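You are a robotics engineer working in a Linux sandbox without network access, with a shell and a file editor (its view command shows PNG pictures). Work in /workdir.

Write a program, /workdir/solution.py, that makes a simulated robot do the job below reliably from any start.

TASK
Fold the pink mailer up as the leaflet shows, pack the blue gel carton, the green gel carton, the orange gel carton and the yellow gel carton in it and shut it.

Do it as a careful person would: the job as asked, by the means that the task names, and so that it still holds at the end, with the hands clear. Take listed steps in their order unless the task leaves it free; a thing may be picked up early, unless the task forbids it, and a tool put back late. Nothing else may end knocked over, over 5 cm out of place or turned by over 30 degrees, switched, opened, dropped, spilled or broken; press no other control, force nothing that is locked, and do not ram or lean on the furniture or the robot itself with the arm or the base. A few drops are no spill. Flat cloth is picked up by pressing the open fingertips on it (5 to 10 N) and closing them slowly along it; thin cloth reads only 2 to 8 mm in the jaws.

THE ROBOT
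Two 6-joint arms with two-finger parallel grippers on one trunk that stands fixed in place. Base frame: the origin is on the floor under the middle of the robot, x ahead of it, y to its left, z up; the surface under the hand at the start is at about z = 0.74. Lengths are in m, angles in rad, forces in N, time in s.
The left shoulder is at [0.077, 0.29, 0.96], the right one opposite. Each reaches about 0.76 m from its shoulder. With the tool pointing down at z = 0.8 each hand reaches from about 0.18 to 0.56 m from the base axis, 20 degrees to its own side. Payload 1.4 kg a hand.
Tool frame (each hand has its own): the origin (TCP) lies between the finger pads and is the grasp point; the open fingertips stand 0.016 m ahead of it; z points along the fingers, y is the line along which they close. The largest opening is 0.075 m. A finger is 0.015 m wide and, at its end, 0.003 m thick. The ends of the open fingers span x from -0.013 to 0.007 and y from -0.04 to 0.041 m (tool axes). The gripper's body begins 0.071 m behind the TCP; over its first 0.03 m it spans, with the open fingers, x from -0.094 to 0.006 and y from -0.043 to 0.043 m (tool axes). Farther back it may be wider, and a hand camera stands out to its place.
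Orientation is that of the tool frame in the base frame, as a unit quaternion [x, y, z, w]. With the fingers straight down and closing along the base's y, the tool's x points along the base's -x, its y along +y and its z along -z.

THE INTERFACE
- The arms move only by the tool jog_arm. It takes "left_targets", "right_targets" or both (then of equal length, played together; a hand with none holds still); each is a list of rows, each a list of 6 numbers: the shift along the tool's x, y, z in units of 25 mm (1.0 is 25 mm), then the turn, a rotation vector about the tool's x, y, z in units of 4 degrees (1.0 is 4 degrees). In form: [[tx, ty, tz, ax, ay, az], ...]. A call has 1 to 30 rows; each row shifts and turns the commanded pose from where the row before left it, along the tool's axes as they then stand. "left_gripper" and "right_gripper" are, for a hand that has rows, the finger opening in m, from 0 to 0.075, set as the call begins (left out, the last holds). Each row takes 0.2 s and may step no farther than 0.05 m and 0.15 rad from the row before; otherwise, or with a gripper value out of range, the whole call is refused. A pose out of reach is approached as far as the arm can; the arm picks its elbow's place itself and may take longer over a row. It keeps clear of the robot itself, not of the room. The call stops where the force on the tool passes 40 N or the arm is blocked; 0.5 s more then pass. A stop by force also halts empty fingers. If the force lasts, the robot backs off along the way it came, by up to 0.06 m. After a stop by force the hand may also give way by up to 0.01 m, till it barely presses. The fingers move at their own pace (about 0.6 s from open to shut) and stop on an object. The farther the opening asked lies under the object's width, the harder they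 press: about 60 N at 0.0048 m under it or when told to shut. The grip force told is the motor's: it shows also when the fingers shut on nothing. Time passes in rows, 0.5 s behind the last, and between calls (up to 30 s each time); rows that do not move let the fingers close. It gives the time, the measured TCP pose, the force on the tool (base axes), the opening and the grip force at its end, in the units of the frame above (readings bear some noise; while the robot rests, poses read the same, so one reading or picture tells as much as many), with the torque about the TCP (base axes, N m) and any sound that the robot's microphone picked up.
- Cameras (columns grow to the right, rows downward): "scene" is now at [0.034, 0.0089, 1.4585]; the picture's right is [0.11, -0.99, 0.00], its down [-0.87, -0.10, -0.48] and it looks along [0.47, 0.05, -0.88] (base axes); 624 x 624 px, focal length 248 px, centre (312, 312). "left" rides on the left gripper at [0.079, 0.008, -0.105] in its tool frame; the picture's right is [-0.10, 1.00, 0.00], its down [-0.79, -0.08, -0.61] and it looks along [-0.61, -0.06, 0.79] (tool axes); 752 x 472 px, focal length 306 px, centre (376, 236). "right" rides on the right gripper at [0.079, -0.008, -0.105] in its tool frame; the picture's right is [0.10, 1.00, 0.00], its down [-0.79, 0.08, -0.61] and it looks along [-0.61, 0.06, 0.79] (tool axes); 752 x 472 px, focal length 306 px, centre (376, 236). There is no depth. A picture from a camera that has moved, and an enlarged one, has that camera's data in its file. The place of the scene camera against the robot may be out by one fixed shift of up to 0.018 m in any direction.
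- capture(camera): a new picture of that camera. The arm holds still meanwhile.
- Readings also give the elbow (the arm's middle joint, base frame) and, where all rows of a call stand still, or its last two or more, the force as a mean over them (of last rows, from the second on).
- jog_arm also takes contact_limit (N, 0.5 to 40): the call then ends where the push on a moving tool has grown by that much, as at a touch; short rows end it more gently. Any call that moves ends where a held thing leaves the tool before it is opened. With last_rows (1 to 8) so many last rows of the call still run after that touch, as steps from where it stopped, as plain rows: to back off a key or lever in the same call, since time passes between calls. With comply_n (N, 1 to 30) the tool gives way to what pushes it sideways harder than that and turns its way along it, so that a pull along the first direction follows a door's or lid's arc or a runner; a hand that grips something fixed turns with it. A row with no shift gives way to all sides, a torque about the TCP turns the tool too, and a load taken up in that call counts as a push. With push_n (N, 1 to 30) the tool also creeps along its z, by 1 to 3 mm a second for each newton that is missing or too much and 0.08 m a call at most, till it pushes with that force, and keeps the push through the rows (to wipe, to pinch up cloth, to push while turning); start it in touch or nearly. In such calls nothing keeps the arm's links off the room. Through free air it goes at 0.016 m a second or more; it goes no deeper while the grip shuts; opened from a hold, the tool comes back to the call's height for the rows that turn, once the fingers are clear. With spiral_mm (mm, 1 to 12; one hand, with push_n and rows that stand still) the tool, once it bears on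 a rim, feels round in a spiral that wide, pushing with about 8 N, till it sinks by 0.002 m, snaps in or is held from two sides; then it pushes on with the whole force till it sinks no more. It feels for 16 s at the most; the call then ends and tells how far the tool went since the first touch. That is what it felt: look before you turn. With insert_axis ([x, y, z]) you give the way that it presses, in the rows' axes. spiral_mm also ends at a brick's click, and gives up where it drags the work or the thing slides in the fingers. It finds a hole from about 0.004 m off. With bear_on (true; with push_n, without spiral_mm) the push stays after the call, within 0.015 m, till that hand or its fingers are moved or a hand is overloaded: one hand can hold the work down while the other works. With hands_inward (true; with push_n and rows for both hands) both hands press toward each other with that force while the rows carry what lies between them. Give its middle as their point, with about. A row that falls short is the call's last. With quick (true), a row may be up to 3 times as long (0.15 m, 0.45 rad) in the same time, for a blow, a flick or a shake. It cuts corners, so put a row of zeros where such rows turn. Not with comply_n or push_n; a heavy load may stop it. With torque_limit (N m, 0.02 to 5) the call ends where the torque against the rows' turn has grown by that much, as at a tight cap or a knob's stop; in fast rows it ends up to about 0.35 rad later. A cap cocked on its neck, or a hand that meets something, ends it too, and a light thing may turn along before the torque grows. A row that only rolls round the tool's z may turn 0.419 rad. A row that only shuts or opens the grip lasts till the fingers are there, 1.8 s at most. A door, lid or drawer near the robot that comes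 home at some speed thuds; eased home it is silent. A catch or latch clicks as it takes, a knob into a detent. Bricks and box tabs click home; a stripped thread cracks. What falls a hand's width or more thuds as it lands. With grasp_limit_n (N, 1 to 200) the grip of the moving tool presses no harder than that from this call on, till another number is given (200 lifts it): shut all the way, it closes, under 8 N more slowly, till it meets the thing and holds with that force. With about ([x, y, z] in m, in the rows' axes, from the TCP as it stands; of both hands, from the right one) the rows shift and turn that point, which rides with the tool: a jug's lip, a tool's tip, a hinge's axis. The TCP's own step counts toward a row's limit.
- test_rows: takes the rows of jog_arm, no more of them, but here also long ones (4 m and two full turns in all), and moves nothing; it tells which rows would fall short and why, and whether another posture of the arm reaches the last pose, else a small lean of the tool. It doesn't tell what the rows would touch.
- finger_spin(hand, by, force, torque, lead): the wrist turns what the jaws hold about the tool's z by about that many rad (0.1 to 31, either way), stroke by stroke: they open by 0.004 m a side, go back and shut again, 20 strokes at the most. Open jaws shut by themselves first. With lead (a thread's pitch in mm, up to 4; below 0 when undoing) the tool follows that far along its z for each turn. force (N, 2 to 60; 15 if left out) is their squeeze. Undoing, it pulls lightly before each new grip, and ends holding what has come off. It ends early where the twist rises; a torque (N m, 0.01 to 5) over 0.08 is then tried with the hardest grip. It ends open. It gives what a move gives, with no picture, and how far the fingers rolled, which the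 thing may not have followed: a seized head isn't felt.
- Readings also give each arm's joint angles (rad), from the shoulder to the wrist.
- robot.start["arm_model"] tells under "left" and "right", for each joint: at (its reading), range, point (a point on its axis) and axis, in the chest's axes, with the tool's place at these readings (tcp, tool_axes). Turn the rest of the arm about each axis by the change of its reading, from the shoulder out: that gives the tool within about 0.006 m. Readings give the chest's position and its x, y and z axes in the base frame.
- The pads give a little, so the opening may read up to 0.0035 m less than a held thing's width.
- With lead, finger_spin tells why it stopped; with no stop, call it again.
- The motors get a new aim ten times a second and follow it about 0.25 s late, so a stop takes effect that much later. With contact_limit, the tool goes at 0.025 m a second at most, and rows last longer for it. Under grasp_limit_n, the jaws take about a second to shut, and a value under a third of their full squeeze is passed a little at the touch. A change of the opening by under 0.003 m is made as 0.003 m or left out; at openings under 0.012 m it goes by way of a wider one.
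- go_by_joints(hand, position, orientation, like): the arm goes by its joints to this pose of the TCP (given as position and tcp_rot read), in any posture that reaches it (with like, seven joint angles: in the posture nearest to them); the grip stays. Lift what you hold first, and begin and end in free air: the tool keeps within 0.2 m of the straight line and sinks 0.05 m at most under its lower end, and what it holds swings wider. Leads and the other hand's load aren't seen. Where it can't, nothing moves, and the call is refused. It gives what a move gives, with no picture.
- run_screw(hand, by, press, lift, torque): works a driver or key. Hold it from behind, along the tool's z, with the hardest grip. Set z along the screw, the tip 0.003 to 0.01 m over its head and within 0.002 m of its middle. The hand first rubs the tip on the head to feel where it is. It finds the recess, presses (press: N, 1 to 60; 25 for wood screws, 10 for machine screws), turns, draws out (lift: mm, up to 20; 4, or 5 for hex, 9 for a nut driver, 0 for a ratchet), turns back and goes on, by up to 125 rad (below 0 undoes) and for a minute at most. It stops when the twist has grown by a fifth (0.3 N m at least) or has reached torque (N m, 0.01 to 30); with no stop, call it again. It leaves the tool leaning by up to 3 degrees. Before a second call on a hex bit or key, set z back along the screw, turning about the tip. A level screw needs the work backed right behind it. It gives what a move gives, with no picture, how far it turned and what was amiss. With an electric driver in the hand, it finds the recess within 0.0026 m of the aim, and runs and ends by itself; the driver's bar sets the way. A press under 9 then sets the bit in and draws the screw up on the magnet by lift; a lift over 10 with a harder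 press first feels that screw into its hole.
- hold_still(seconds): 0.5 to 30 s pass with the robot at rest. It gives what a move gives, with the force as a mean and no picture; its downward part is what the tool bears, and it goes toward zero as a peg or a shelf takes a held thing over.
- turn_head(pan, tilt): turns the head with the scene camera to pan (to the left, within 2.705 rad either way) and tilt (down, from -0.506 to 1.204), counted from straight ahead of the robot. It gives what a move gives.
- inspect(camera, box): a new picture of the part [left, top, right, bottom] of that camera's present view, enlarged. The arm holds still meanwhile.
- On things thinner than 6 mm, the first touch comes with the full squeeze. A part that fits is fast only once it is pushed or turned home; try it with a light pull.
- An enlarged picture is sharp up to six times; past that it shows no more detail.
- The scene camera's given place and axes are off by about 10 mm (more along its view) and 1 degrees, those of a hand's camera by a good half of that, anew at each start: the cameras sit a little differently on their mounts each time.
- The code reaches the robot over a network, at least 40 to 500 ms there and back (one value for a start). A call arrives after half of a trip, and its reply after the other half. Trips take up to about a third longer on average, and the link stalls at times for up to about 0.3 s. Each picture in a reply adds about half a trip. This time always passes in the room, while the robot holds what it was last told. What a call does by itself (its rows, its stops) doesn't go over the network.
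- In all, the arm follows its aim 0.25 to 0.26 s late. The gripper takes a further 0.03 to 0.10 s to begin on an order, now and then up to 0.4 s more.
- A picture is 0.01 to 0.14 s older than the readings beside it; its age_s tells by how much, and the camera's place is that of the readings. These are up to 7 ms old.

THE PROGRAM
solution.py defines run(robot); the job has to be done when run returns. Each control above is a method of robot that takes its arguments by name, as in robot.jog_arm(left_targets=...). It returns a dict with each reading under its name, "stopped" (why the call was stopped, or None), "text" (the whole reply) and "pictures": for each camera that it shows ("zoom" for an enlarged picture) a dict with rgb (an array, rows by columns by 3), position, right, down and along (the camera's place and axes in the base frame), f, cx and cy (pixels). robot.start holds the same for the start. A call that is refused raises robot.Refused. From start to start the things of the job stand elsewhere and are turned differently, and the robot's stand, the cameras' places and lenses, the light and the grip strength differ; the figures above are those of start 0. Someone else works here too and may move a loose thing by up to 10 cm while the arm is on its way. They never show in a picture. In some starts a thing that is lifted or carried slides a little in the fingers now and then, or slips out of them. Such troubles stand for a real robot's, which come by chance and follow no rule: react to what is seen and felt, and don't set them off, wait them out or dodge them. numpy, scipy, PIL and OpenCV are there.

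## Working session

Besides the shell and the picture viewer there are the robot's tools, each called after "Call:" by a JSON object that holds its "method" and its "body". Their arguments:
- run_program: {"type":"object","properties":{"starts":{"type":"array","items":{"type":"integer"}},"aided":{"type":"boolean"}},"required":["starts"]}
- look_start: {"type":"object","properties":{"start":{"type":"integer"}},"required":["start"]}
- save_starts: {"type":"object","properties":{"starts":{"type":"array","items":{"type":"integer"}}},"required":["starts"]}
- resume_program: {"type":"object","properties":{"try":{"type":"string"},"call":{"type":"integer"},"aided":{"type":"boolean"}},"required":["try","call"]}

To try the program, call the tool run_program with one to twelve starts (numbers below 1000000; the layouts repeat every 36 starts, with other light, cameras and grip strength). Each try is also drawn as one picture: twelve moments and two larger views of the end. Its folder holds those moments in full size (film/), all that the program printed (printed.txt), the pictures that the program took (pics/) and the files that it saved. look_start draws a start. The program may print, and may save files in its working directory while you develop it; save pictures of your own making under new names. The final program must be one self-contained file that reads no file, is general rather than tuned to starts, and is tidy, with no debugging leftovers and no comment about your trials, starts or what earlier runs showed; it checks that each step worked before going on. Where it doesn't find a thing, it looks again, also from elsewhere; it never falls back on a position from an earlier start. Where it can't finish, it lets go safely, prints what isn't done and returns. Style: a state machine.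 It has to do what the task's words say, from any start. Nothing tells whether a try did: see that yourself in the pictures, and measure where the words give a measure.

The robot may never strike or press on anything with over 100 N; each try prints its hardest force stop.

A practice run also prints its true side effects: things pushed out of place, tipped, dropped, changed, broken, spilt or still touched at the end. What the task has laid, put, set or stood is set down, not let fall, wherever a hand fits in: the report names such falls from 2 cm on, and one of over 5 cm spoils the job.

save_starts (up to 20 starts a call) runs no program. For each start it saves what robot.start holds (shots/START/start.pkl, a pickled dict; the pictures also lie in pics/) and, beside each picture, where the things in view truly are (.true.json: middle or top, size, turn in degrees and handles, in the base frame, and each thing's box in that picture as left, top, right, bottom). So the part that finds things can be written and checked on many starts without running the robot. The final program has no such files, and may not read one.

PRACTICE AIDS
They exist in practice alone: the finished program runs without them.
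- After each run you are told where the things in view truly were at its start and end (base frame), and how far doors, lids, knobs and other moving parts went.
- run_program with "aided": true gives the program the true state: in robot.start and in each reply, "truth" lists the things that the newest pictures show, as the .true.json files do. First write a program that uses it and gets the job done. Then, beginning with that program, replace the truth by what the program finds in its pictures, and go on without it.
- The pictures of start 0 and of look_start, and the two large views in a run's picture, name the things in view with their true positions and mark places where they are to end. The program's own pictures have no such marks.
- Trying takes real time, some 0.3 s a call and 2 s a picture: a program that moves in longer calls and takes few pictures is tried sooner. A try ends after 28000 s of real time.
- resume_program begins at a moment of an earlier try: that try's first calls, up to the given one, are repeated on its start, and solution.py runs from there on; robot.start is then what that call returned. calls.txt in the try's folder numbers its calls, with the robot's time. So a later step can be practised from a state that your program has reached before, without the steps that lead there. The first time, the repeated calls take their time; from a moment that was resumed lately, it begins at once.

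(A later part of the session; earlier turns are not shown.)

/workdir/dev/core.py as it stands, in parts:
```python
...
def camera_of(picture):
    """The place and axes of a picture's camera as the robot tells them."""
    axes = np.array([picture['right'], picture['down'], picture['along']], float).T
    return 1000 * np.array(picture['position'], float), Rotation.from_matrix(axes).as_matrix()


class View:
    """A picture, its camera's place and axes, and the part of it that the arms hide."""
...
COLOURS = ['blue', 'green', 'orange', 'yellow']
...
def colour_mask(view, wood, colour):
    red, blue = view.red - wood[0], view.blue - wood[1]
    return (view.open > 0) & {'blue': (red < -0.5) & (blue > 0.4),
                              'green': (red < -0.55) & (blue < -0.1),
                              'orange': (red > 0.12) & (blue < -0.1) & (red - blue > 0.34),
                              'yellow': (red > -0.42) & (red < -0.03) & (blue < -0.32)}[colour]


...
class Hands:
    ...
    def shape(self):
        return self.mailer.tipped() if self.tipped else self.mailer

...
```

```bash
cd /workdir && grep -n "^HOLD_PRESS\|HOLD_PRESS," src/*.py; sed -n '/^class View/,$p' src/50_sight.py | head -75; sed -n '/^class Eyes/,$p' src/56_eyes.py; ls runs/080_start56/pics | grep -E "(left|right).png" | sort -n | tr '\n' ' '; cat runs/080_start56/pics/$(ls runs/080_start56/pics | grep -E "left.json" | sort -n | tail -1) | tr -d ' \n'
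```

```text
src/37_moves.py:5:HOLD_PRESS, CINCH_PRESS, SEAT_PRESS, DRAG_PRESS = 18.0, 11.0, 15.0, 8.0
class View:
    """A picture, its camera's place and axes, and the part of it that the arms hide."""

    def __init__(self, picture, camera, arms=()):
        self.place, self.axes = camera
        self.focal, self.centre = picture['f'], np.array([picture['cx'], picture['cy']]) - 0.5
        self.rgb = picture['rgb']  #DBG
        rgb = np.asarray(picture['rgb'], 'f4')
        red, green, blue = np.moveaxis(np.log(cv2.GaussianBlur(rgb, (0, 0), 0.8) + 12), -1, 0)
        self.red, self.blue, self.light = red - green, blue - green, (red + green + blue) / 3
        self.pink = self.red + self.blue
        self.rough = cv2.GaussianBlur(abs(np.log(rgb[..., 1] + 12) - cv2.medianBlur(green, 5)), (0, 0), 1.0)
        self.open = np.pad(np.ones(np.subtract(red.shape, 6), 'f4'), 3)
        for x, y, z, radius in arms:
            self.hide_ball(np.array([x, y, z]), radius)
        self.hide(PLATFORM)

    def hide(self, corners):
        """Rule out the part of the picture that a convex body covers."""
        corners = corners[(corners - self.place) @ self.axes[:, 2] > 8]
        if len(corners) > 2:
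            cv2.fillConvexPoly(self.open, cv2.convexHull(self.pixels(corners).astype('i4')), 0)

    def hide_ball(self, middle, radius):
        distance = np.linalg.norm(middle - self.place)
        if distance > 1.2 * radius:
            around = np.linspace(0, 2 * np.pi, 16)
            ring = np.c_[np.cos(around), np.sin(around), 0 * around] @ tool_axes(middle - self.place, (0.1, 1, 0.2)).T
            self.hide(middle + ring * radius / np.sqrt(1 - (radius / distance) ** 2))

    def seen_from(self, place, axes):
        view = copy.copy(self)
        view.place, view.axes = place, axes
        return view

    def pixels(self, points):
        local = (points - self.place) @ self.axes
        return self.centre + self.focal * local[..., :2] / np.maximum(local[..., 2:], 1e-3)

    def rays(self, pixels):
        return np.concatenate([(pixels - self.centre) / self.focal, np.ones(pixels.shape[:-1] + (1,))], -1) @ self.axes.T

    def on_level(self, points, height=TABLE):
        """The points at some height that lie behind or before some points."""
        rays = points - self.place
        return self.place + rays * (height - self.place[2]) / np.minimum(rays[..., 2:], -1e-6)

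    def from_above(self, *layers):
        """Some layers of the picture, laid out on the cells of the ground."""
        pixels = self.pixels(Ground.POINTS)
        return [self.at(layer, pixels) for layer in layers]

    @staticmethod
    def at(layer, pixels):
        if not pixels.size:
            return np.zeros(pixels.shape[:-1], 'f4')
        return cv2.remap(layer, np.array(pixels, 'f4', ndmin=3, order='C'), None, cv2.INTER_LINEAR).reshape(pixels.shape[:-1])


class Ground:
    """A grid of cells over the table."""

    CELL, CORNER, SHAPE = 4.0, np.array([0.0, -900.0]), (275, 450)
    POINTS = np.dstack([CORNER + CELL * np.moveaxis(np.indices(SHAPE), 0, -1), np.full(SHAPE, TABLE)])

    @classmethod
    def cells(cls, points):
        return (points[..., :2] - cls.CORNER) / cls.CELL

    @classmethod
    def index(cls, points):
        cells = np.clip(np.round(cls.cells(points)).astype(int), 0, np.subtract(cls.SHAPE, 1))
        return cells[..., 0], cells[..., 1]

    @classmethod
class Eyes:
    """Takes pictures, and knows where the cameras truly are and how they show the wood."""

    def __init__(self, body):
        self.body, self.robot, self.camera, self.last, self.wood = body, body.robot, None, None, {}
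        for arm in body.arms:
            tcp, axes = tool_pose(arm.reading, arm.side)
            place, camera_axes = camera_of(self.robot.start['pictures'][arm.name])
            arm.mount = (place - tcp) @ axes, axes.T @ camera_axes

    def hidden(self, carrier=None):
        balls = [arm.balls() + (0, 0, 0, 10) for arm in self.body.arms if arm is not carrier]
        balls += [placed(arm.load, *arm.pose) + (0, 0, 0, 6) for arm in self.body.arms if arm.load is not None]
        if carrier:
            balls.append(placed(hand_balls(carrier.gap, FINE_FINGER) + (0, 0, 0, 5), *carrier.pose))
        return np.vstack(balls)

    def aim_head(self, pan):
        self.body.take(self.robot.turn_head(pan=pan, tilt=1.0))
        self.body.wait(1)
        self.camera = None

    def wide(self):
        picture = self.robot.capture(camera='scene')['pictures']['scene']
        self.camera = self.camera or camera_of(picture)
        self.last = View(picture, self.camera, self.hidden())
        return self.last

    def close(self, points, margin):
        """An enlarged picture of some points and what lies within a margin round them."""
        wide = self.last.seen_from(*self.camera)
        pixels = wide.pixels(np.reshape(points, (-1, 1, 3)) + margin * np.vstack([np.eye(2, 3), -np.eye(2, 3)])).reshape(-1, 2)
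        full = min(wide.open.shape)
        size = int(np.clip(np.ptp(pixels, axis=0).max(), full / 6, full))
        left, top = np.clip((pixels.min(0) + pixels.max(0) - size) / 2, 0, full - size).astype(int).tolist()
        picture = self.robot.inspect(camera='scene', box=[left, top, left + size, top + size])['pictures']['zoom']
        return View(picture, self.camera, self.hidden())

    def hand(self, arm):
        self.body.wait(0.5)
        picture = self.robot.capture(camera=arm.name)['pictures'][arm.name]
        return Shot(arm, arm.reading, picture, arm.camera(arm.q), self.hidden(arm))


def survey_postures(scene, arm, points, count):
    """Postures over the middle of the table, as unlike each other as can be, in which the hand's camera sees some points."""
    random = np.random.default_rng(count)
    q = arm.posture(random.uniform((250, -200, TABLE + 95), (560, 380, TABLE + 190), (6000, 3)), random.choice(GRID, 6000))
    q = q[joint_room(q) > 0.15]
    places, axes = arm.camera(q)
    local = (points - places[:, None]) @ axes
    seen = (abs(local[..., :2]) < local[..., 2:] * (1.1, 0.7)).all(-1) & ((local[..., 1] < 0) | (abs(local[..., 0]) > 0.6 * local[..., 2]))
    worth = seen * (places[:, 2:] - TABLE) / np.maximum(np.linalg.norm(local, axis=-1), 280) ** 3
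    q = q[np.argsort(-worth.sum(1))[:len(q) // 5]]
    q = q[scene.room(q, arm.side, 0.0, 45.0) >= 45][:150]
    if len(q) < count:
        raise Trouble('no room to look from nearby')
    chosen, scale = [q[0]], np.array([2, 2, 1.5, 1, 1, 0.7])
    while len(chosen) < count:
        chosen.append(q[np.linalg.norm((q[:, None] - chosen) * scale, axis=-1).min(1).argmax()])
    route = [arm.aim]
    while chosen:
        route.append(chosen.pop(int(np.linalg.norm((chosen - route[-1]) * JOINT_REACH, axis=1).argmin())))
    return route[1:]


class Calibration:
    """Finds the joints' offsets and the mounts of the hand's cameras from pictures of the flat mailer in several places."""

    def __init__(self, arms):
        self.arms, self.mounts = arms, [arm.mount for arm in arms]
        self.guesses, self.mailers, self.shots, self.fits = [], [], [], {}
        self.spread, self.x = np.tile(CALIBRATION_SPREAD, 2), np.zeros(24)

    def adopt(self, x):
        self.x, x = x, x * self.spread
        for arm, (place, axes), own in zip(self.arms, self.mounts, x[:24].reshape(2, 12)):
            arm.offsets, arm.mount = own[:6], (place + own[6:9], turn(own[9:]) @ axes)
        self.mailers = [shifted(guess, own) for guess, own in zip(self.guesses, x[24:].reshape(-1, 3))]

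    def measure(self, index, spread, reaches):
        """Find from where, in the mailer's frame, a picture was taken."""
        shot, place = self.shots[index]
        mailer = self.mailers[place]
        _, view, covariance, (good, bad) = fit_camera(mailer, shot.view(), spread, reaches)
        self.fits.pop(index, None)
        if good > 50 and good > 3 * bad:
            weight = np.linalg.cholesky(np.linalg.inv(covariance + np.diag(ARM_NOISE ** 2))).T
            self.fits[index] = (pivot_of(view.place, view.axes) - mailer.place) @ mailer.axes, mailer.axes.T @ view.axes, weight

    def misses(self, x):
        self.adopt(x)
        misses = [x]
        for index, (pivot, axes, weight) in self.fits.items():
            shot, place = self.shots[index]
            camera, mailer = shot.arm.camera(shot.arm.true(shot.reading)), self.mailers[place]
            misses.append(weight @ np.r_[pivot_of(*camera) - mailer.point('base', pivot), turn_vector(camera[1] @ (mailer.axes @ axes).T)])
        return np.concatenate(misses)

    def add(self, mailer, shots):
        """Take in some shots of the mailer in one more place; gives that place."""
        self.shots += [(shot, len(self.guesses)) for shot in shots]
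        self.guesses.append(mailer)
        self.spread = np.r_[self.spread, 15.0, 15.0, 1.2 * DEG]
        self.adopt(np.r_[self.x, 0, 0, 0])
        for spread, reaches in (((30, 0.08), (40,) + FAR_REACHES), ((12, 0.04), (16,) + NEAR_REACHES), ((12, 0.04), (5, 3, 3))):
            for index in range(len(self.shots)):
                self.measure(index, spread, reaches)
            self.adopt(least_squares(self.misses, self.x, loss='soft_l1', f_scale=2.0, xtol=1e-3).x)
        return self.mailers[-1]

    def good_shots(self):
        """How many pictures have been of use to the arm that has the fewest."""
        return min(sum(self.shots[index][0].arm is arm for index in self.fits) for arm in self.arms)
000_left.png 000_right.png 020_left.png 023_left.png 027_left.png 032_left.png 036_left.png 043_right.png 048_right.png 052_right.png 057_right.png 062_right.png 103_left.png 108_left.png 112_left.png 115_left.png 119_left.png 122_left.png 127_left.png 130_left.png 136_right.png 139_right.png 144_right.png 149_right.png 152_right.png 157_right.png 160_right.png 163_right.png 1131_left.png 1138_left.png 1170_left.png 1198_left.png 1229_left.png 1260_left.png 1291_left.png 1303_left.png 1315_left.png 1327_left.png 1339_left.png 1351_left.png 1363_left.png 1375_left.png 1387_left.png {"position":[0.5934,0.1875,0.81],"right":[0.6012,0.7717,0.2074],"down":[-0.1234,-0.1669,0.9782],"along":[0.7896,-0.6137,-0.0051],"f":306.0,"cx":376.0,"cy":236.0,"age_s":0.051}
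```

```bash
cd /workdir && cat > dev/cm.py <<'E'
import sys,json,pickle,glob,re,numpy as np,cv2
sys.path.insert(0,'/workdir/dev')
from core import *
import core
def load(run,name):
    p=json.load(open(f'/workdir/runs/{run}/pics/{name}.json')); p['rgb']=cv2.imread(f'/workdir/runs/{run}/pics/{name}.png')[...,::-1].copy()
    for k in('position','right','down','along'): p[k]=np.array(p[k])
    return p
def meta(run):
    class U(pickle.Unpickler):
        def find_class(s,m,n): return getattr(core,n) if m in('solution','__main__') else super().find_class(m,n)
    return U(open(f'/workdir/runs/{run}/meta.pkl','rb')).load()
def show(run,name,w=500):
    p=load(run,name); M=meta(run)['looks'][-1]; cam=name.split('_')[1]; cam=cam if cam in('left','right') else 'scene'
    v=View(p,camera_of(p)); out=p['rgb'][...,::-1].copy(); o=(out*0.35).astype('u1')
    for c,col in zip(COLOURS,((255,0,0),(0,255,0),(0,120,255),(0,255,255))): o[colour_mask(v,M['wood'][cam],c)]=col
    h=int(w*out.shape[0]/out.shape[1])
    return np.vstack([cv2.resize(x,(w,h),interpolation=cv2.INTER_AREA) for x in(out,o)])
if __name__=='__main__':
    ims=[show(*a.split(':')) for a in sys.argv[1:]]; H=max(i.shape[0] for i in ims)
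    ims=[np.pad(i,((0,H-i.shape[0]),(0,0),(0,0))) for i in ims]; ims+=[ims[0]*0]*(-len(ims)%3)
    cv2.imwrite('/tmp/a.png',np.vstack([np.hstack(ims[k:k+3]) for k in range(0,len(ims),3)]))
E
ls runs/080_start38/pics | grep -E "(left|right).png" | sort -n | tail -14| tr '\n' ' '; ls runs/080_start39/pics | grep -E "(left|right).png" | sort -n | tail -16| tr '\n' ' '; ls runs/080_start38/pics | grep -E "12[5-9].*png" | sort -n | tr '\n' ' ';  python3 dev/cm.py 080_start56:1131_left 080_start56:1291_left 080_start56:1229_left 080_start39:1198_right 080_start39:1207_right 080_start38:1294_left 2>&1 | tail -3
```

```text
1338_right.png 1343_right.png 1374_left.png 1380_left.png 1386_left.png 1392_left.png 1442_left.png 1448_left.png 1455_left.png 1570_left.png 1581_left.png 1592_left.png 1603_left.png 1614_left.png 1183_left.png 1188_right.png 1193_right.png 1224_left.png 1230_right.png 1240_left.png 1246_right.png 1253_left.png 1263_left.png 1269_left.png 1276_right.png 1283_left.png 1309_left.png 1315_left.png 1321_left.png 1328_left.png 125_left.png 128_left.png 1251_right.png 1256_right.png 1257_zoom.png 1267_zoom.png 1280_scene.png 1281_zoom.png 1282_scene.png 1283_zoom.png 1284_zoom.png 1287_left.png 1293_left.png 1298_left.png 1299_zoom.png     p=json.load(open(f'/workdir/runs/{run}/pics/{name}.json')); p['rgb']=cv2.imread(f'/workdir/runs/{run}/pics/{name}.png')[...,::-1].copy()
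                ~~~~^^^^^^^^^^^^^^^^^^^^^^^^^^^^^^^^^^^^^^^^^
FileNotFoundError: [Errno 2] No such file or directory: '/workdir/runs/080_start39/pics/1198_right.json'
```

```bash
cd /workdir && python3 dev/cm.py 080_start56:1131_left 080_start56:1291_left 080_start56:1229_left 080_start38:1287_left 080_start38:1283_zoom 080_start38:1284_zoom 2>&1 | tail -3
```

```text
(no output)
```

View /tmp/a.png

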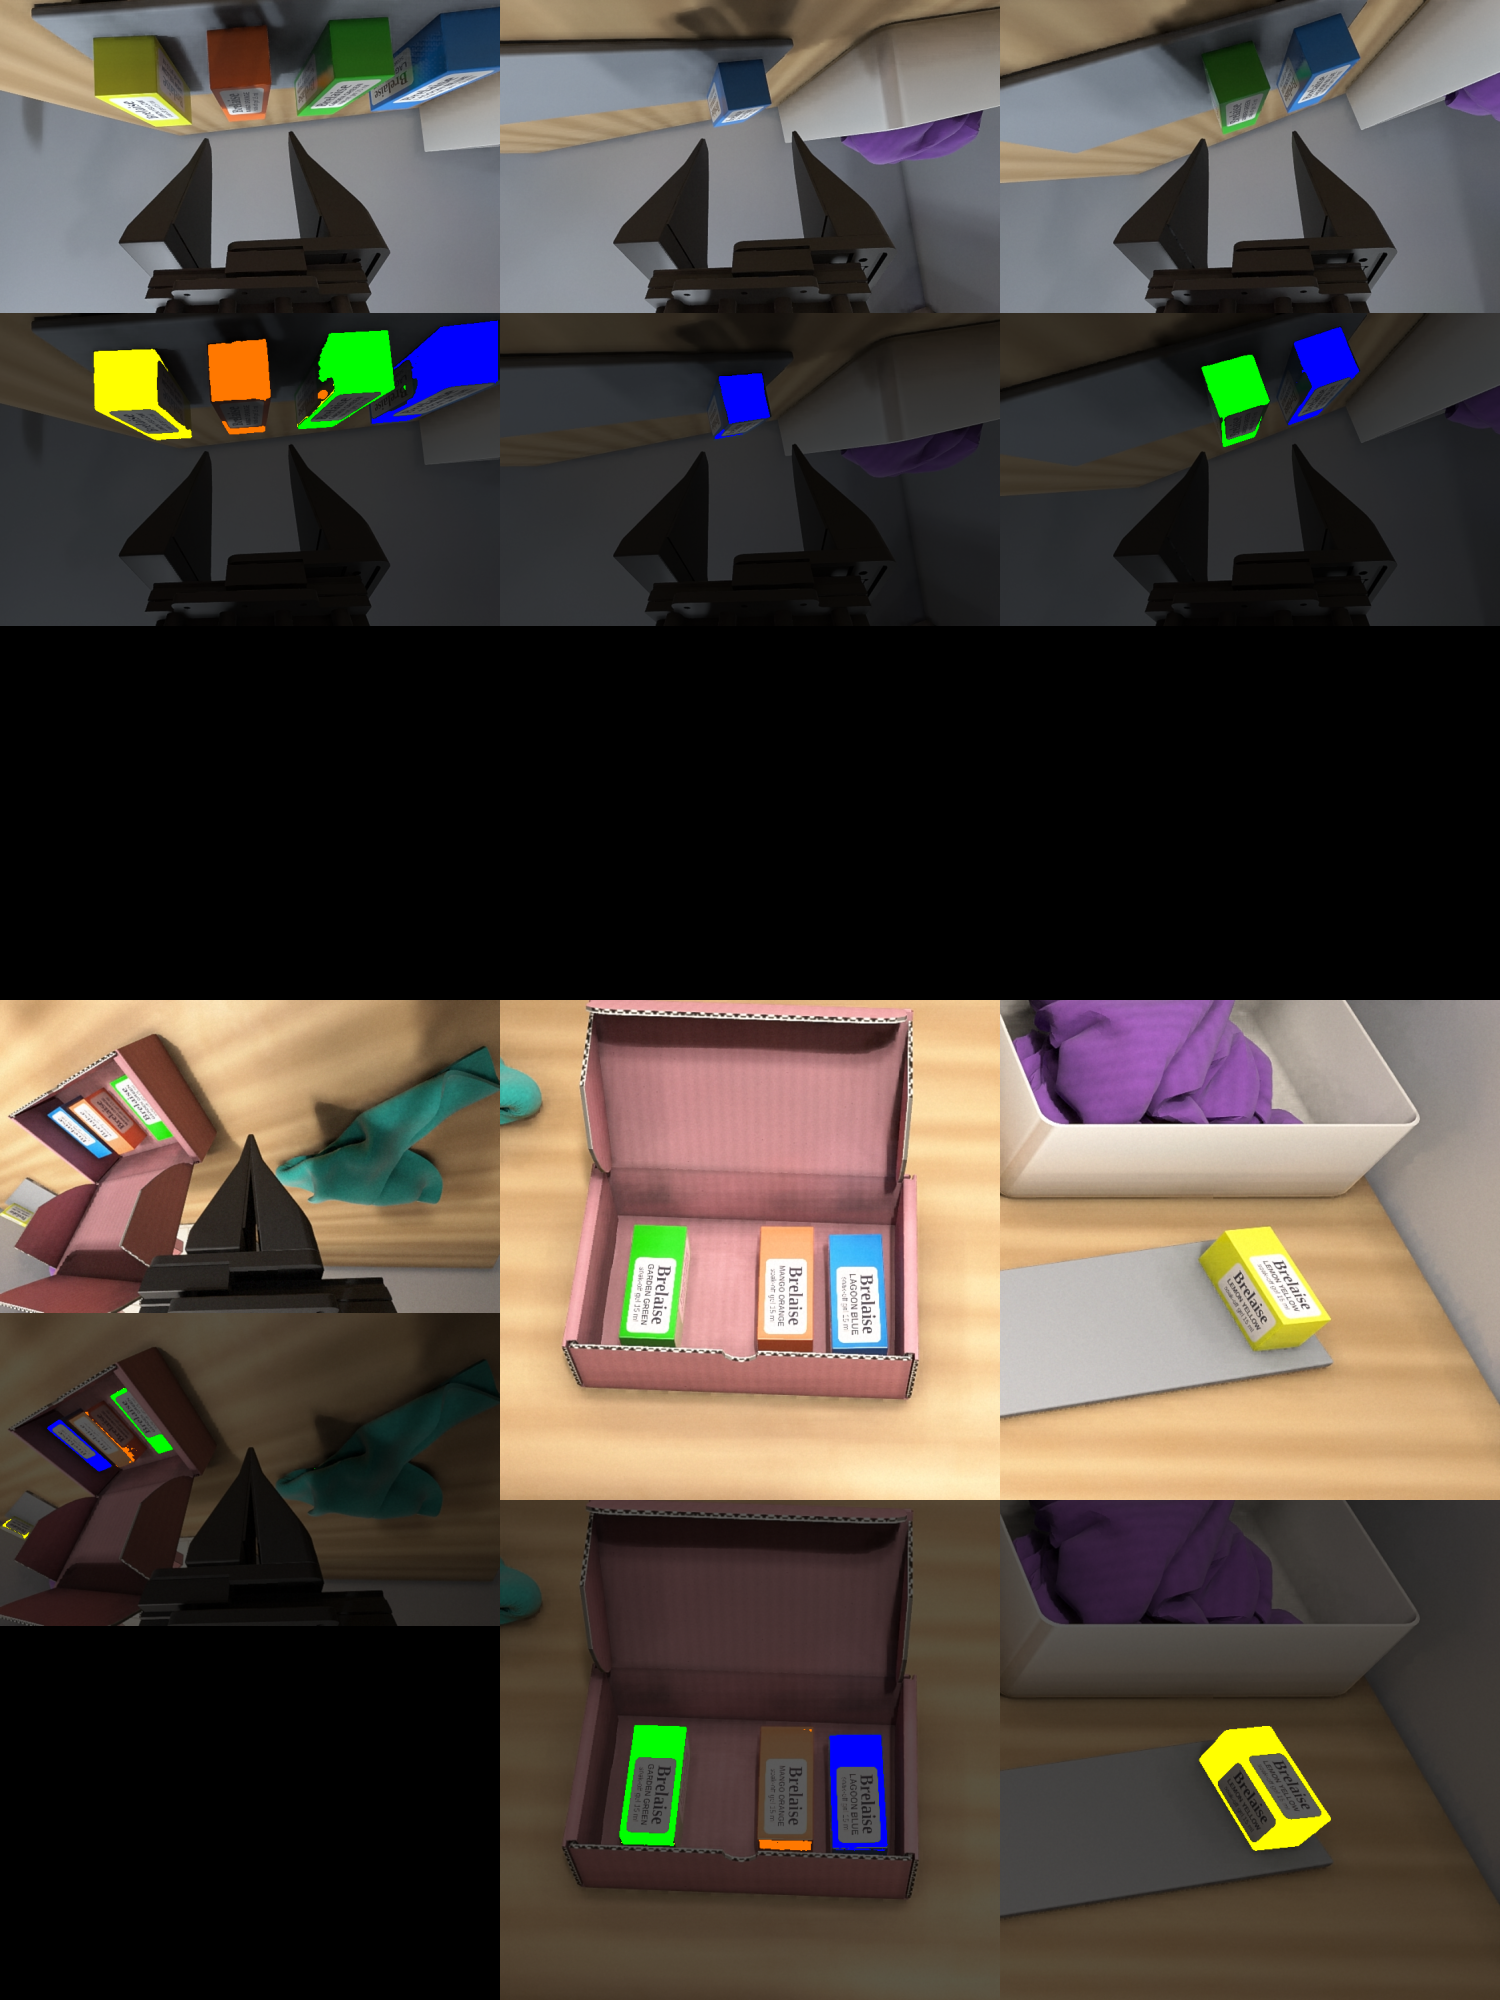

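```bash
cd /workdir && awk '/== pry ear/{p=1} p' runs/080_start41/notes.txt | grep -v '^   check' | cut -c1-150 | head -52; for s in 56 36 40; do awk '/== raise back/{p=1} /## .*raise back/{if(p){print;exit}} p' runs/080_start$s/notes.txt | grep -v '^   check\|touch\|hold' | cut -c1-130; done;  sed -n '/^def pinch_ways/,/^def flap_names/p' src/37_moves.py; sed -n '/def allow_for/,/^class Track/p' src/35_tracks.py
```

```text
== pry ear (left back ear) L 0.2 t553
   tip [-134.1   92.     1.4] z [ 0.4  2.6 -9.7] x [ 0.1 -9.7 -2.6]
 shut    l c264 gap 63.5 lag -4 -4 -2 rot -1 1 -0 F -2 1 -19 | LFE=-1 | mv -0 -0 1 
 roll    l c265 gap 59.6 lag -3 -4 -2 rot -1 1 0 F -2 -0 -14 | LBE=17 | mv -0 -0 1 
 roll    l c266 gap 57.4 lag -1 -4 -3 rot -1 0 0 F -1 0 -11 | LBE=33 | mv -0 -0 1 
 roll    l c267 gap 57.1 lag -1 -4 -4 rot -1 -1 1 F 1 0 -8 | LBE=50 | mv -0 -0 1 
 off     l c271 gap 57.4 lag 0 -0 -1 rot -0 -0 -0 F 0 -1 0 | RBE=1 LBE=26 | mv 1 -0 1 
## c273 pry ear (left back ear) L 0.2 -> LBE=24 | (362,114,20) moved 1 d0.00
== raise back (left back ear) LR 0.5 t604
   tip [-123.1  118.1   21.5] z [ 6.4 -1.  -7.6] x [-0.7 -9.9  0.8]
   tip [ 70.  -20.    3.4] z [-3.7  1.7 -9.1] x [ 2.6 -9.3 -2.8]
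 touch   r c283 gap 0.0 lag -2 -1 1 rot 0 0 0 F -1 1 -3 | RFE=-1 RBE=1 Rw=1 LFE=-1 | mv -0 -1 1 
 hold    r c284 gap 0.0 lag -2 -2 -2 rot -0 -0 0 F -0 0 -20 |  | mv -0 -1 1 
 pinch   l c291 gap 0.0 lag 1 -0 -2 rot 0 0 -0 F -1 -0 1 | LBE=9 | mv -0 -1 1 
!! Trouble in fold_walls: the fingers missed the card
## c301 raise back (left back ear) LR 0.5 -> B=0 LBE=10 | (363,113,20) moved 1 d0.00
== pry ear (left back ear) L 0.4 t659
   tip [-133.7   85.     3.5] z [ 0.   3.8 -9.2] x [ 0.  -9.2 -3.8]
 shut    l c315 gap 63.2 lag -4 -5 -2 rot -1 1 0 F -2 1 -17 | LFE=-1 LBE=9 | mv 0 -0 1 
 roll    l c316 gap 59.6 lag -1 -4 -2 rot -1 1 0 F -2 -0 -14 | LBE=26 | mv 0 -1 1 
 roll    l c317 gap 54.2 lag -0 -4 -1 rot -1 0 0 F -1 0 -12 | LBE=44 | mv 0 -1 0 
 roll    l c318 gap 50.9 lag -0 -4 -1 rot -1 -1 0 F 0 0 -9 | LBE=60 | mv -1 -1 0 
 off     l c322 gap 55.3 lag -0 -1 -1 rot -0 -0 0 F 1 -1 1 | RBE=1 LBE=33 | mv -1 -2 0 
## c324 pry ear (left back ear) L 0.4 -> LBE=32 | (362,114,19) moved 1 d0.00
== raise back (left back ear) LR 0.5 t712
   tip [-133.6   91.6   34.1] z [ 6.2 -2.4 -7.4] x [-1.6 -9.7  1.9]
   tip [ 70.  -20.    3.4] z [-3.7  1.7 -9.1] x [ 2.6 -9.3 -2.8]
 touch   r c334 gap 0.0 lag -1 1 3 rot 0 -0 -0 F -1 0 -2 | RFE=-1 RBE=1 Ri=0 Rw=1 LFE=-1 | mv -1 -1 1 
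 hold    r c335 gap 0.0 lag 2 -1 -3 rot -0 -1 -0 F -1 0 -20 |  | mv -1 -1 1 
 pinch   l c342 gap 2.2 lag 2 -2 -3 rot -0 -1 -0 F -1 -0 1 | LBE=49 | mv -1 -1 1 
 at 4    l c343 gap 2.2 lag -0 0 -5 rot 0 1 -0 F -1 1 -7 |  | mv -1 -1 1 
 at 6    l c344 gap 2.2 lag -2 -4 -6 rot -2 1 1 F -1 1 -6 | LBE=50 | mv -1 -3 3 
 at 7    l c345 gap 2.2 lag -3 -3 -7 rot -2 1 1 F -1 0 -4 | LBE=40 | mv -2 -4 3 
 held    l c346 gap 2.2 lag -3 -4 -7 rot -2 1 1 F -1 1 -5 |  | mv -2 -4 3 
 at 11   l c347 gap 2.2 lag -1 -5 -4 rot -2 0 1 F 1 1 -1 | LBE=50 | mv -2 -4 3 
 off     l c349 gap 30.1 lag 0 2 0 rot 0 -0 0 F -2 -1 3 | LBE=33 | mv -2 -4 3 
## c355 raise back (left back ear) LR 0.5 -> B=26 LBE=32 | (360,107,22) moved 7 d0.01 TIPPED pos [-7. -3.]
!!    pressing.allow_for(shapes[1:])
    ~~~~~~~~~~~~~~~~~~^^^^^^^^^^^^
  File "solution.py", line 515, in allow_for
    self.cost[ways] += shortfall(np.min(room, axis=0), WANTED_ROOM, LEAST_ROOM)
                                 ~~~~~~^^^^^^^^^^^^^^
    return _wrapreduction(a, np.minimum, 'min', axis, None, out,
                          keepdims=keepdims, initial=initial, where=where)
    return ufunc.reduce(obj, axis, dtype, out, **passkwargs)
           ~~~~~~~~~~~~^^^^^^^^^^^^^^^^^^^^^^^^^^^^^^^^^^^^^
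ValueError: zero-size array to reduction operation minimum which has no identity

== raise back (left back ear) LR 0.4 t404
   tip [-136.3  114.1   18. ] z [ 8.6 -1.  -5. ] x [-0.9 -9.9  0.5]
   tip [ 70.  -20.    4.8] z [-5.4  2.2 -8.1] x [ 6.4 -5.2 -5.7]
 pinch   l c223 gap 2.0 lag -1 3 0 rot 1 1 -0 F -1 -0 1 | LBE=30 | mv 0 -0 2 
 at 4    l c224 gap 2.0 lag -1 3 -4 rot 1 1 -1 F 0 2 -8 | LBE=50 | mv 0 -0 2 
 at 6    l c225 gap 2.2 lag -2 4 -3 rot 0 1 0 F -1 1 -4 | LBE=40 | mv 0 -0 2 
 at 7    l c226 gap 2.2 lag -2 2 -4 rot -0 1 1 F -4 -1 -1 |  | mv -0 -1 3 
 held    l c227 gap 2.2 lag -3 1 -4 rot -0 1 1 F -3 -1 -2 |  | mv -0 -1 3 
 at 11   l c228 gap 2.0 lag -2 1 -2 rot -1 0 1 F -0 -1 1 | LBE=20 | mv -0 -1 3 
 off     l c230 gap 30.0 lag 1 1 0 rot -0 -0 -0 F -2 -0 0 |  | mv -0 -1 3 
## c237 raise back (left back ear) LR 0.4 -> B=29 LBE=18 | (381,192,31) moved 0 d0.06
== raise back (left back ear) LR 0.4 t619
   tip [-139.1  103.6   28.6] z [ 7.4 -2.4 -6.2] x [-1.9 -9.7  1.6]
   tip [ 70.  -20.    3.4] z [-3.7  1.7 -9.1] x [ 2.6 -9.3 -2.8]
 pinch   l c343 gap 2.2 lag 2 -1 -2 rot -0 -1 0 F -1 -1 -0 | LBE=39 | mv -0 -0 -0 
 at 4    l c344 gap 2.2 lag 0 2 -5 rot 1 1 -0 F -1 1 -7 | LBE=50 | mv -0 -0 -0 
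 at 6    l c345 gap 2.2 lag -2 -0 -5 rot -0 1 1 F -2 1 -5 | LBE=40 | mv -1 -2 1 
 at 7    l c346 gap 2.2 lag -2 -0 -5 rot -0 1 1 F -3 -0 -4 | LBE=30 | mv -1 -2 1 
 held    l c347 gap 2.2 lag -2 -1 -5 rot -1 1 1 F -3 -0 -4 |  | mv -1 -2 1 
 at 11   l c348 gap 2.2 lag -1 -2 -3 rot -1 0 0 F -0 0 1 | LBE=19 | mv -1 -2 1 
 off     l c350 gap 29.9 lag 0 1 -1 rot 0 0 -0 F -2 -0 1 | LBE=21 | mv -1 -2 1 
## c356 raise back (left back ear) LR 0.4 -> B=29 LBE=19 | (373,108,29) moved 2 d0.08
== raise back (right back ear) RL 0.4 t516
   tip [143.2  94.1  22. ] z [-8.6 -1.  -5. ] x [ 0.9 -9.9  0.5]
   tip [-70.  -20.    1.4] z [  0.   0. -10.] x [-8.1 -5.9 -0. ]
 pinch   r c257 gap 2.0 lag -1 2 3 rot 1 1 0 F 0 -1 -1 | RBE=30 Rw=1 LBE=4 | mv -1 1 0 
 at 4    r c258 gap 2.0 lag -0 1 1 rot 1 0 1 F -2 2 -11 | RBE=49 | mv -1 1 0 
 at 6    r c259 gap 2.0 lag -0 1 -0 rot 0 0 0 F -3 3 -10 | RBE=40 | mv -1 1 0 
 at 7    r c260 gap 2.0 lag -0 -1 -0 rot 0 -0 1 F 1 0 -6 | RBE=60 | mv -1 1 0 
 held    r c261 gap 2.0 lag 1 -2 -1 rot 0 -0 1 F 1 0 -6 |  | mv -1 1 0 
 at 11   r c262 gap 2.0 lag 1 2 3 rot 0 0 -0 F 1 -1 0 | RBE=31 | mv -1 1 0 
 off     r c264 gap 29.9 lag 2 -0 -2 rot -0 -0 -0 F 1 -1 1 | B=28 | mv -1 1 0 
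## c270 raise back (right back ear) RL 0.4 -> B=30 lid=-3 RBE=31 Li=3 | (343,200,12) moved 2 d0.05
def pinch_ways(name, edges, pointing, slants, bends=(0.0,)):
    """Ways to pinch a panel by its faces, coming in over one of some edge points and bending its crease some more.

    Gives two functions of the mailer's shape: the fingertips and tools that pinch, and the stations that lead there.
    """
    panel, edges = PANELS[name], np.c_[edges, np.zeros(len(edges))]
    sign, slant, index, bend = combinations([1, -1], slants, np.arange(len(edges)), bends)
    grip = jaw_axes(UP, pointing, sign, slant)

    def pinch(shape, depth=PINCH_DEPTH):
        origin, axes = shape.frames[name]
        bent = axes @ turn(np.multiply.outer(bend, panel.axis))
        return origin + axes @ panel.hinge + apply(bent, edges[index] + depth * grip[:, :, 2] - panel.hinge), bent @ grip

    def lead_in(lying, pinched, cost=0.0, below=9.0):
        axes, gap = pinch(pinched)[1], below + 33
        tips = lying.point(name, edges[index]) + PINCH_DEPTH * axes[:, :, 2] + (gap / 2 - below) * sign[:, None] * axes[:, :, 1]
        return [Station(lying, tips - 40 * axes[:, :, 2], axes, gap, touch=False), Station(lying, tips, axes, gap, cost=cost)]

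    return pinch, lead_in, bend


def wall_stations(shapes, name, pinch, held, costs):
    """A pinched wall goes through some shapes; the hand presses the base on the table, which takes the crease's moment."""
    angles = np.array([shape.angles[name] for shape in shapes])
    moments = crease_moments(name, angles, 0.0)
    panel, stations = PANELS[name], []
    for shape, moment, cost in zip(shapes, moments, costs):
        tips, axes = pinch(shape)
        press = 3 + moment / 80
        along = np.outer(np.clip(tips[:, 0], -90, 90), (1, 0, 0))
        centre = shape.point('base', panel.hinge + along - moment / press * panel.outward)
        stations.append(Station(shape, tips, axes, BOARD, held=held, force=-UP * press, cost=cost,
                                spot=TIP + apply(np.swapaxes(axes, 1, 2), centre - tips)))
    return stations + [Station(shape, *pinch(shape), 30.0, held=held),
                       Station(shape, *pinch(shape, -30.0), 30.0, touch=False)]


def front_track(angles, lead, last):
    """The fingers come down over the edge of the front wall, pinch it and fold it over."""
    mailer, edges = at_origin(angles), [(u, -LID_AT) for u in (-80, -45, 45, 80)]
    pinch, lead_in, _ = pinch_ways('front', edges, (0, 1, 0), np.arange(-60, 61, 10) * DEG)
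    shapes = [mailer.folded({'front': angle}) for angle in fold_angles(angles['front'] + lead, last)]
    return Track(lead_in(mailer, shapes[0]) + wall_stations(shapes, 'front', pinch, ['front'], np.zeros(len(shapes))))


def back_track(angles, side, lead, last, toll=0.0):
    """The fingers pinch a back ear that stands off the table, and straighten it while they fold the back wall."""
    mailer, ear, bends = at_origin(angles), f'{SIDES[side]} back ear', np.arange(-20, 71, 10) * DEG
    edges = [(side * u, v) for u, v in ((142, 125), (151, 120), (159, 116), (167, 108), (167, 96))]
    slants = np.r_[32:60:4, 60:101:8] * DEG
    pinch, lead_in, bend = pinch_ways(ear, edges, (0, -1, 0), -side * slants, bends)
    shapes = [mailer.folded({'back': angle, ear: 0.0}) for angle in fold_angles(angles['back'] + lead, last)]
    costs = [np.where(bend > 4 * max(90 * DEG - shape.angles['back'], 0) + DEG, np.inf, 0.3 * bend ** 2)
             for shape in shapes]
    below = 9 + 30 * np.sin(max(angles[ear], 0)) * (angles['back'] > TIPPING)
    stations = lead_in(mailer, shapes[0], 4 * shortfall(-abs(bend - angles[ear]), -12 * DEG, -42 * DEG) + toll, below)
    stations += wall_stations(shapes, 'back', pinch, ['back', ear], costs)
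    return Track(stations, *stepping(len(bend), len(bends), 2), bend=bend)


def flap_names(side):
    def allow_for(self, shapes, held=()):
        """Add what it costs that the hand comes near the card in any of some shapes."""
        ways = np.flatnonzero(np.isfinite(self.cost))
        room = [hand_room(shape, self.tcp[ways], self.axes[ways], self.gap, WANTED_ROOM, self.touch, held) for shape in shapes]
        self.cost[ways] += shortfall(np.min(room, axis=0), WANTED_ROOM, LEAST_ROOM)


class Plan:
    """One arm's way along a track."""

    def __init__(self, track, side, ways, q, cost):
        self.track, self.side, self.ways, self.q, self.cost = track, side, ways, q, cost

    def balls(self):
        return np.concatenate([arm_balls(q, self.side, station.gap) for q, station in zip(self.q, self.track.stations)])


class Track:
```

```bash
cd /workdir && grep -n "TIPPING" src/20_card.py src/00_head.py src/30_world.py | head -3; grep -n "def card_depth" -A14 src/*.py | cut -d- -f3- ; grep -n "def combinations" -A4 src/*.py; grep -n "class Shot" -A12 src/56_eyes.py; grep -n "^class Block" -A16 src/30_world.py; grep -n "def grown" -A6 src/*.py; cat dev/ed.py; grep -n "colour_patch\|find_carton\b\|find_carton(" -r src dev/*.py | cut -c1-120
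```

```text
src/52_find_card.py:24:def card_depth(mailer, eye, rays):
    """How many of their lengths some rays go before they meet the card; infinite where they miss it."""
    corners, normals = corners_of(mailer) - eye, frames_of(mailer)[1][:, :, 2]
    offsets = (corners[:, 0] * normals).sum(1)[:, None]
    fences = cross(corners[:, :-1], corners[:, 1:]) * np.sign(offsets)[:, :, None]
    inside = (fences.astype('f4') @ rays.T.astype('f4')).min(1) > 0
    return np.where(inside, abs(offsets / (normals @ rays.T + 1e-12)), np.inf).min(0)


def edge_marks(mailer, view, folded, samples=slice(None)):
    """The samples at which an edge should show in a view: their panels, flat points, pixels, outward ways there and kinds.

    On the outline the pink ends. A folded mailer also has rims, where the cut face shows, and steps from pink to pink.
    """
    panels, flat, normals, cut = (part[samples] for part in (EDGE_PANEL, EDGE_POINT, EDGE_NORMAL, EDGE_IS_CUT))
src/37_moves.py:17:def combinations(*choices):
src/37_moves.py-18-    return [column.ravel() for column in np.meshgrid(*choices, indexing='ij')]
src/37_moves.py-19-
src/37_moves.py-20-
src/37_moves.py-21-def tip_reach(axes, normal):
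8:class Shot(namedtuple('Shot', 'arm reading picture camera hidden')):
9-    """A picture by a hand's camera."""
10-
11-    def view(self):
12-        """The picture as seen from where that camera is now known to have been."""
13-        return View(self.picture, self.camera, self.hidden).seen_from(*self.arm.camera(self.arm.true(self.reading)))
14-
15-
16-class Eyes:
17-    """Takes pictures, and knows where the cameras truly are and how they show the wood."""
18-
19-    def __init__(self, body):
20-        self.body, self.robot, self.camera, self.last, self.wood = body, body.robot, None, None, {}
99:class Block:
100-    """An upright box that the arms keep away from."""
101-
102-    def __init__(self, middle, size, heading=0.0):
103-        self.middle, self.half = np.array(middle, 'f4'), np.array(size, 'f4') / 2
104-        self.heading, self.axes = heading, about(2, heading).astype('f4')
105-
106-    def room(self, balls):
107-        beyond = abs((balls[..., :3] - self.middle) @ self.axes) - self.half
108-        outside = np.maximum(beyond, 0)
109-        return np.sqrt(np.einsum('...i,...i', outside, outside)) - balls[..., 3]
110-
111-
112-TRUNK = [Block((30, 0, 820), (270, 860, 160)), Block((0, 0, 1200), (90, 90, 700)),
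113-         Block((60, 300, 940), (110, 110, 140)), Block((60, -300, 940), (110, 110, 140))]
114-SHELF = Block((30, 0, 845), (276, 880, 120))  # the part of the trunk that overhangs the table
115-SHELF_BRUSHED = Block((30, 0, 850), (252, 880, 110))  # what is left of it if a flap may brush along it
src/50_sight.py:100:def grown(mask, cells):
src/50_sight.py-101-    """A mask grown by some cells, or shrunk where their number is negative."""
src/50_sight.py-102-    disc = cv2.getStructuringElement(cv2.MORPH_ELLIPSE, (2 * abs(cells) + 1,) * 2)
src/50_sight.py-103-    return (cv2.dilate if cells > 0 else cv2.erode)(mask.astype('u1'), disc) > 0
def sub(p,*pairs):
    p='/workdir/'+p; s=open(p).read()
    for a,b in zip(pairs[::2],pairs[1::2]):
        assert a in s,(p,a); s=s.replace(a,b)
    open(p,'w').write(s)
def cut(p,a,b,new=''):
    p='/workdir/'+p; s=open(p).read(); i=s.index(a); j=s.index(b,i) if b else len(s); open(p,'w').write(s[:i]+new+s[j:])
src/54_find_things.py:31:def colour_patch(view, wood, colour):
src/54_find_things.py:47:def find_carton(view, wood, colour, level, mailer):
src/54_find_things.py:49:    pixels = colour_patch(view, wood, colour)
src/70_job.py:294:            pixels = colour_patch(wide, self.eyes.wood['scene'], colour)
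src/70_job.py:335:            carton, tried = find_carton(view, wood, colour, level, self.mailer), level
dev/core.py:1832:def colour_patch(view, wood, colour):
dev/core.py:1848:def find_carton(view, wood, colour, level, mailer):
dev/core.py:1850:    pixels = colour_patch(view, wood, colour)
dev/core.py:2995:            pixels = colour_patch(wide, self.eyes.wood['scene'], colour)
dev/core.py:3036:            carton, tried = find_carton(view, wood, colour, level, self.mailer), level
dev/g2.py:21:            r=find_carton(vv,wood,col,TABLE+8,m)
```

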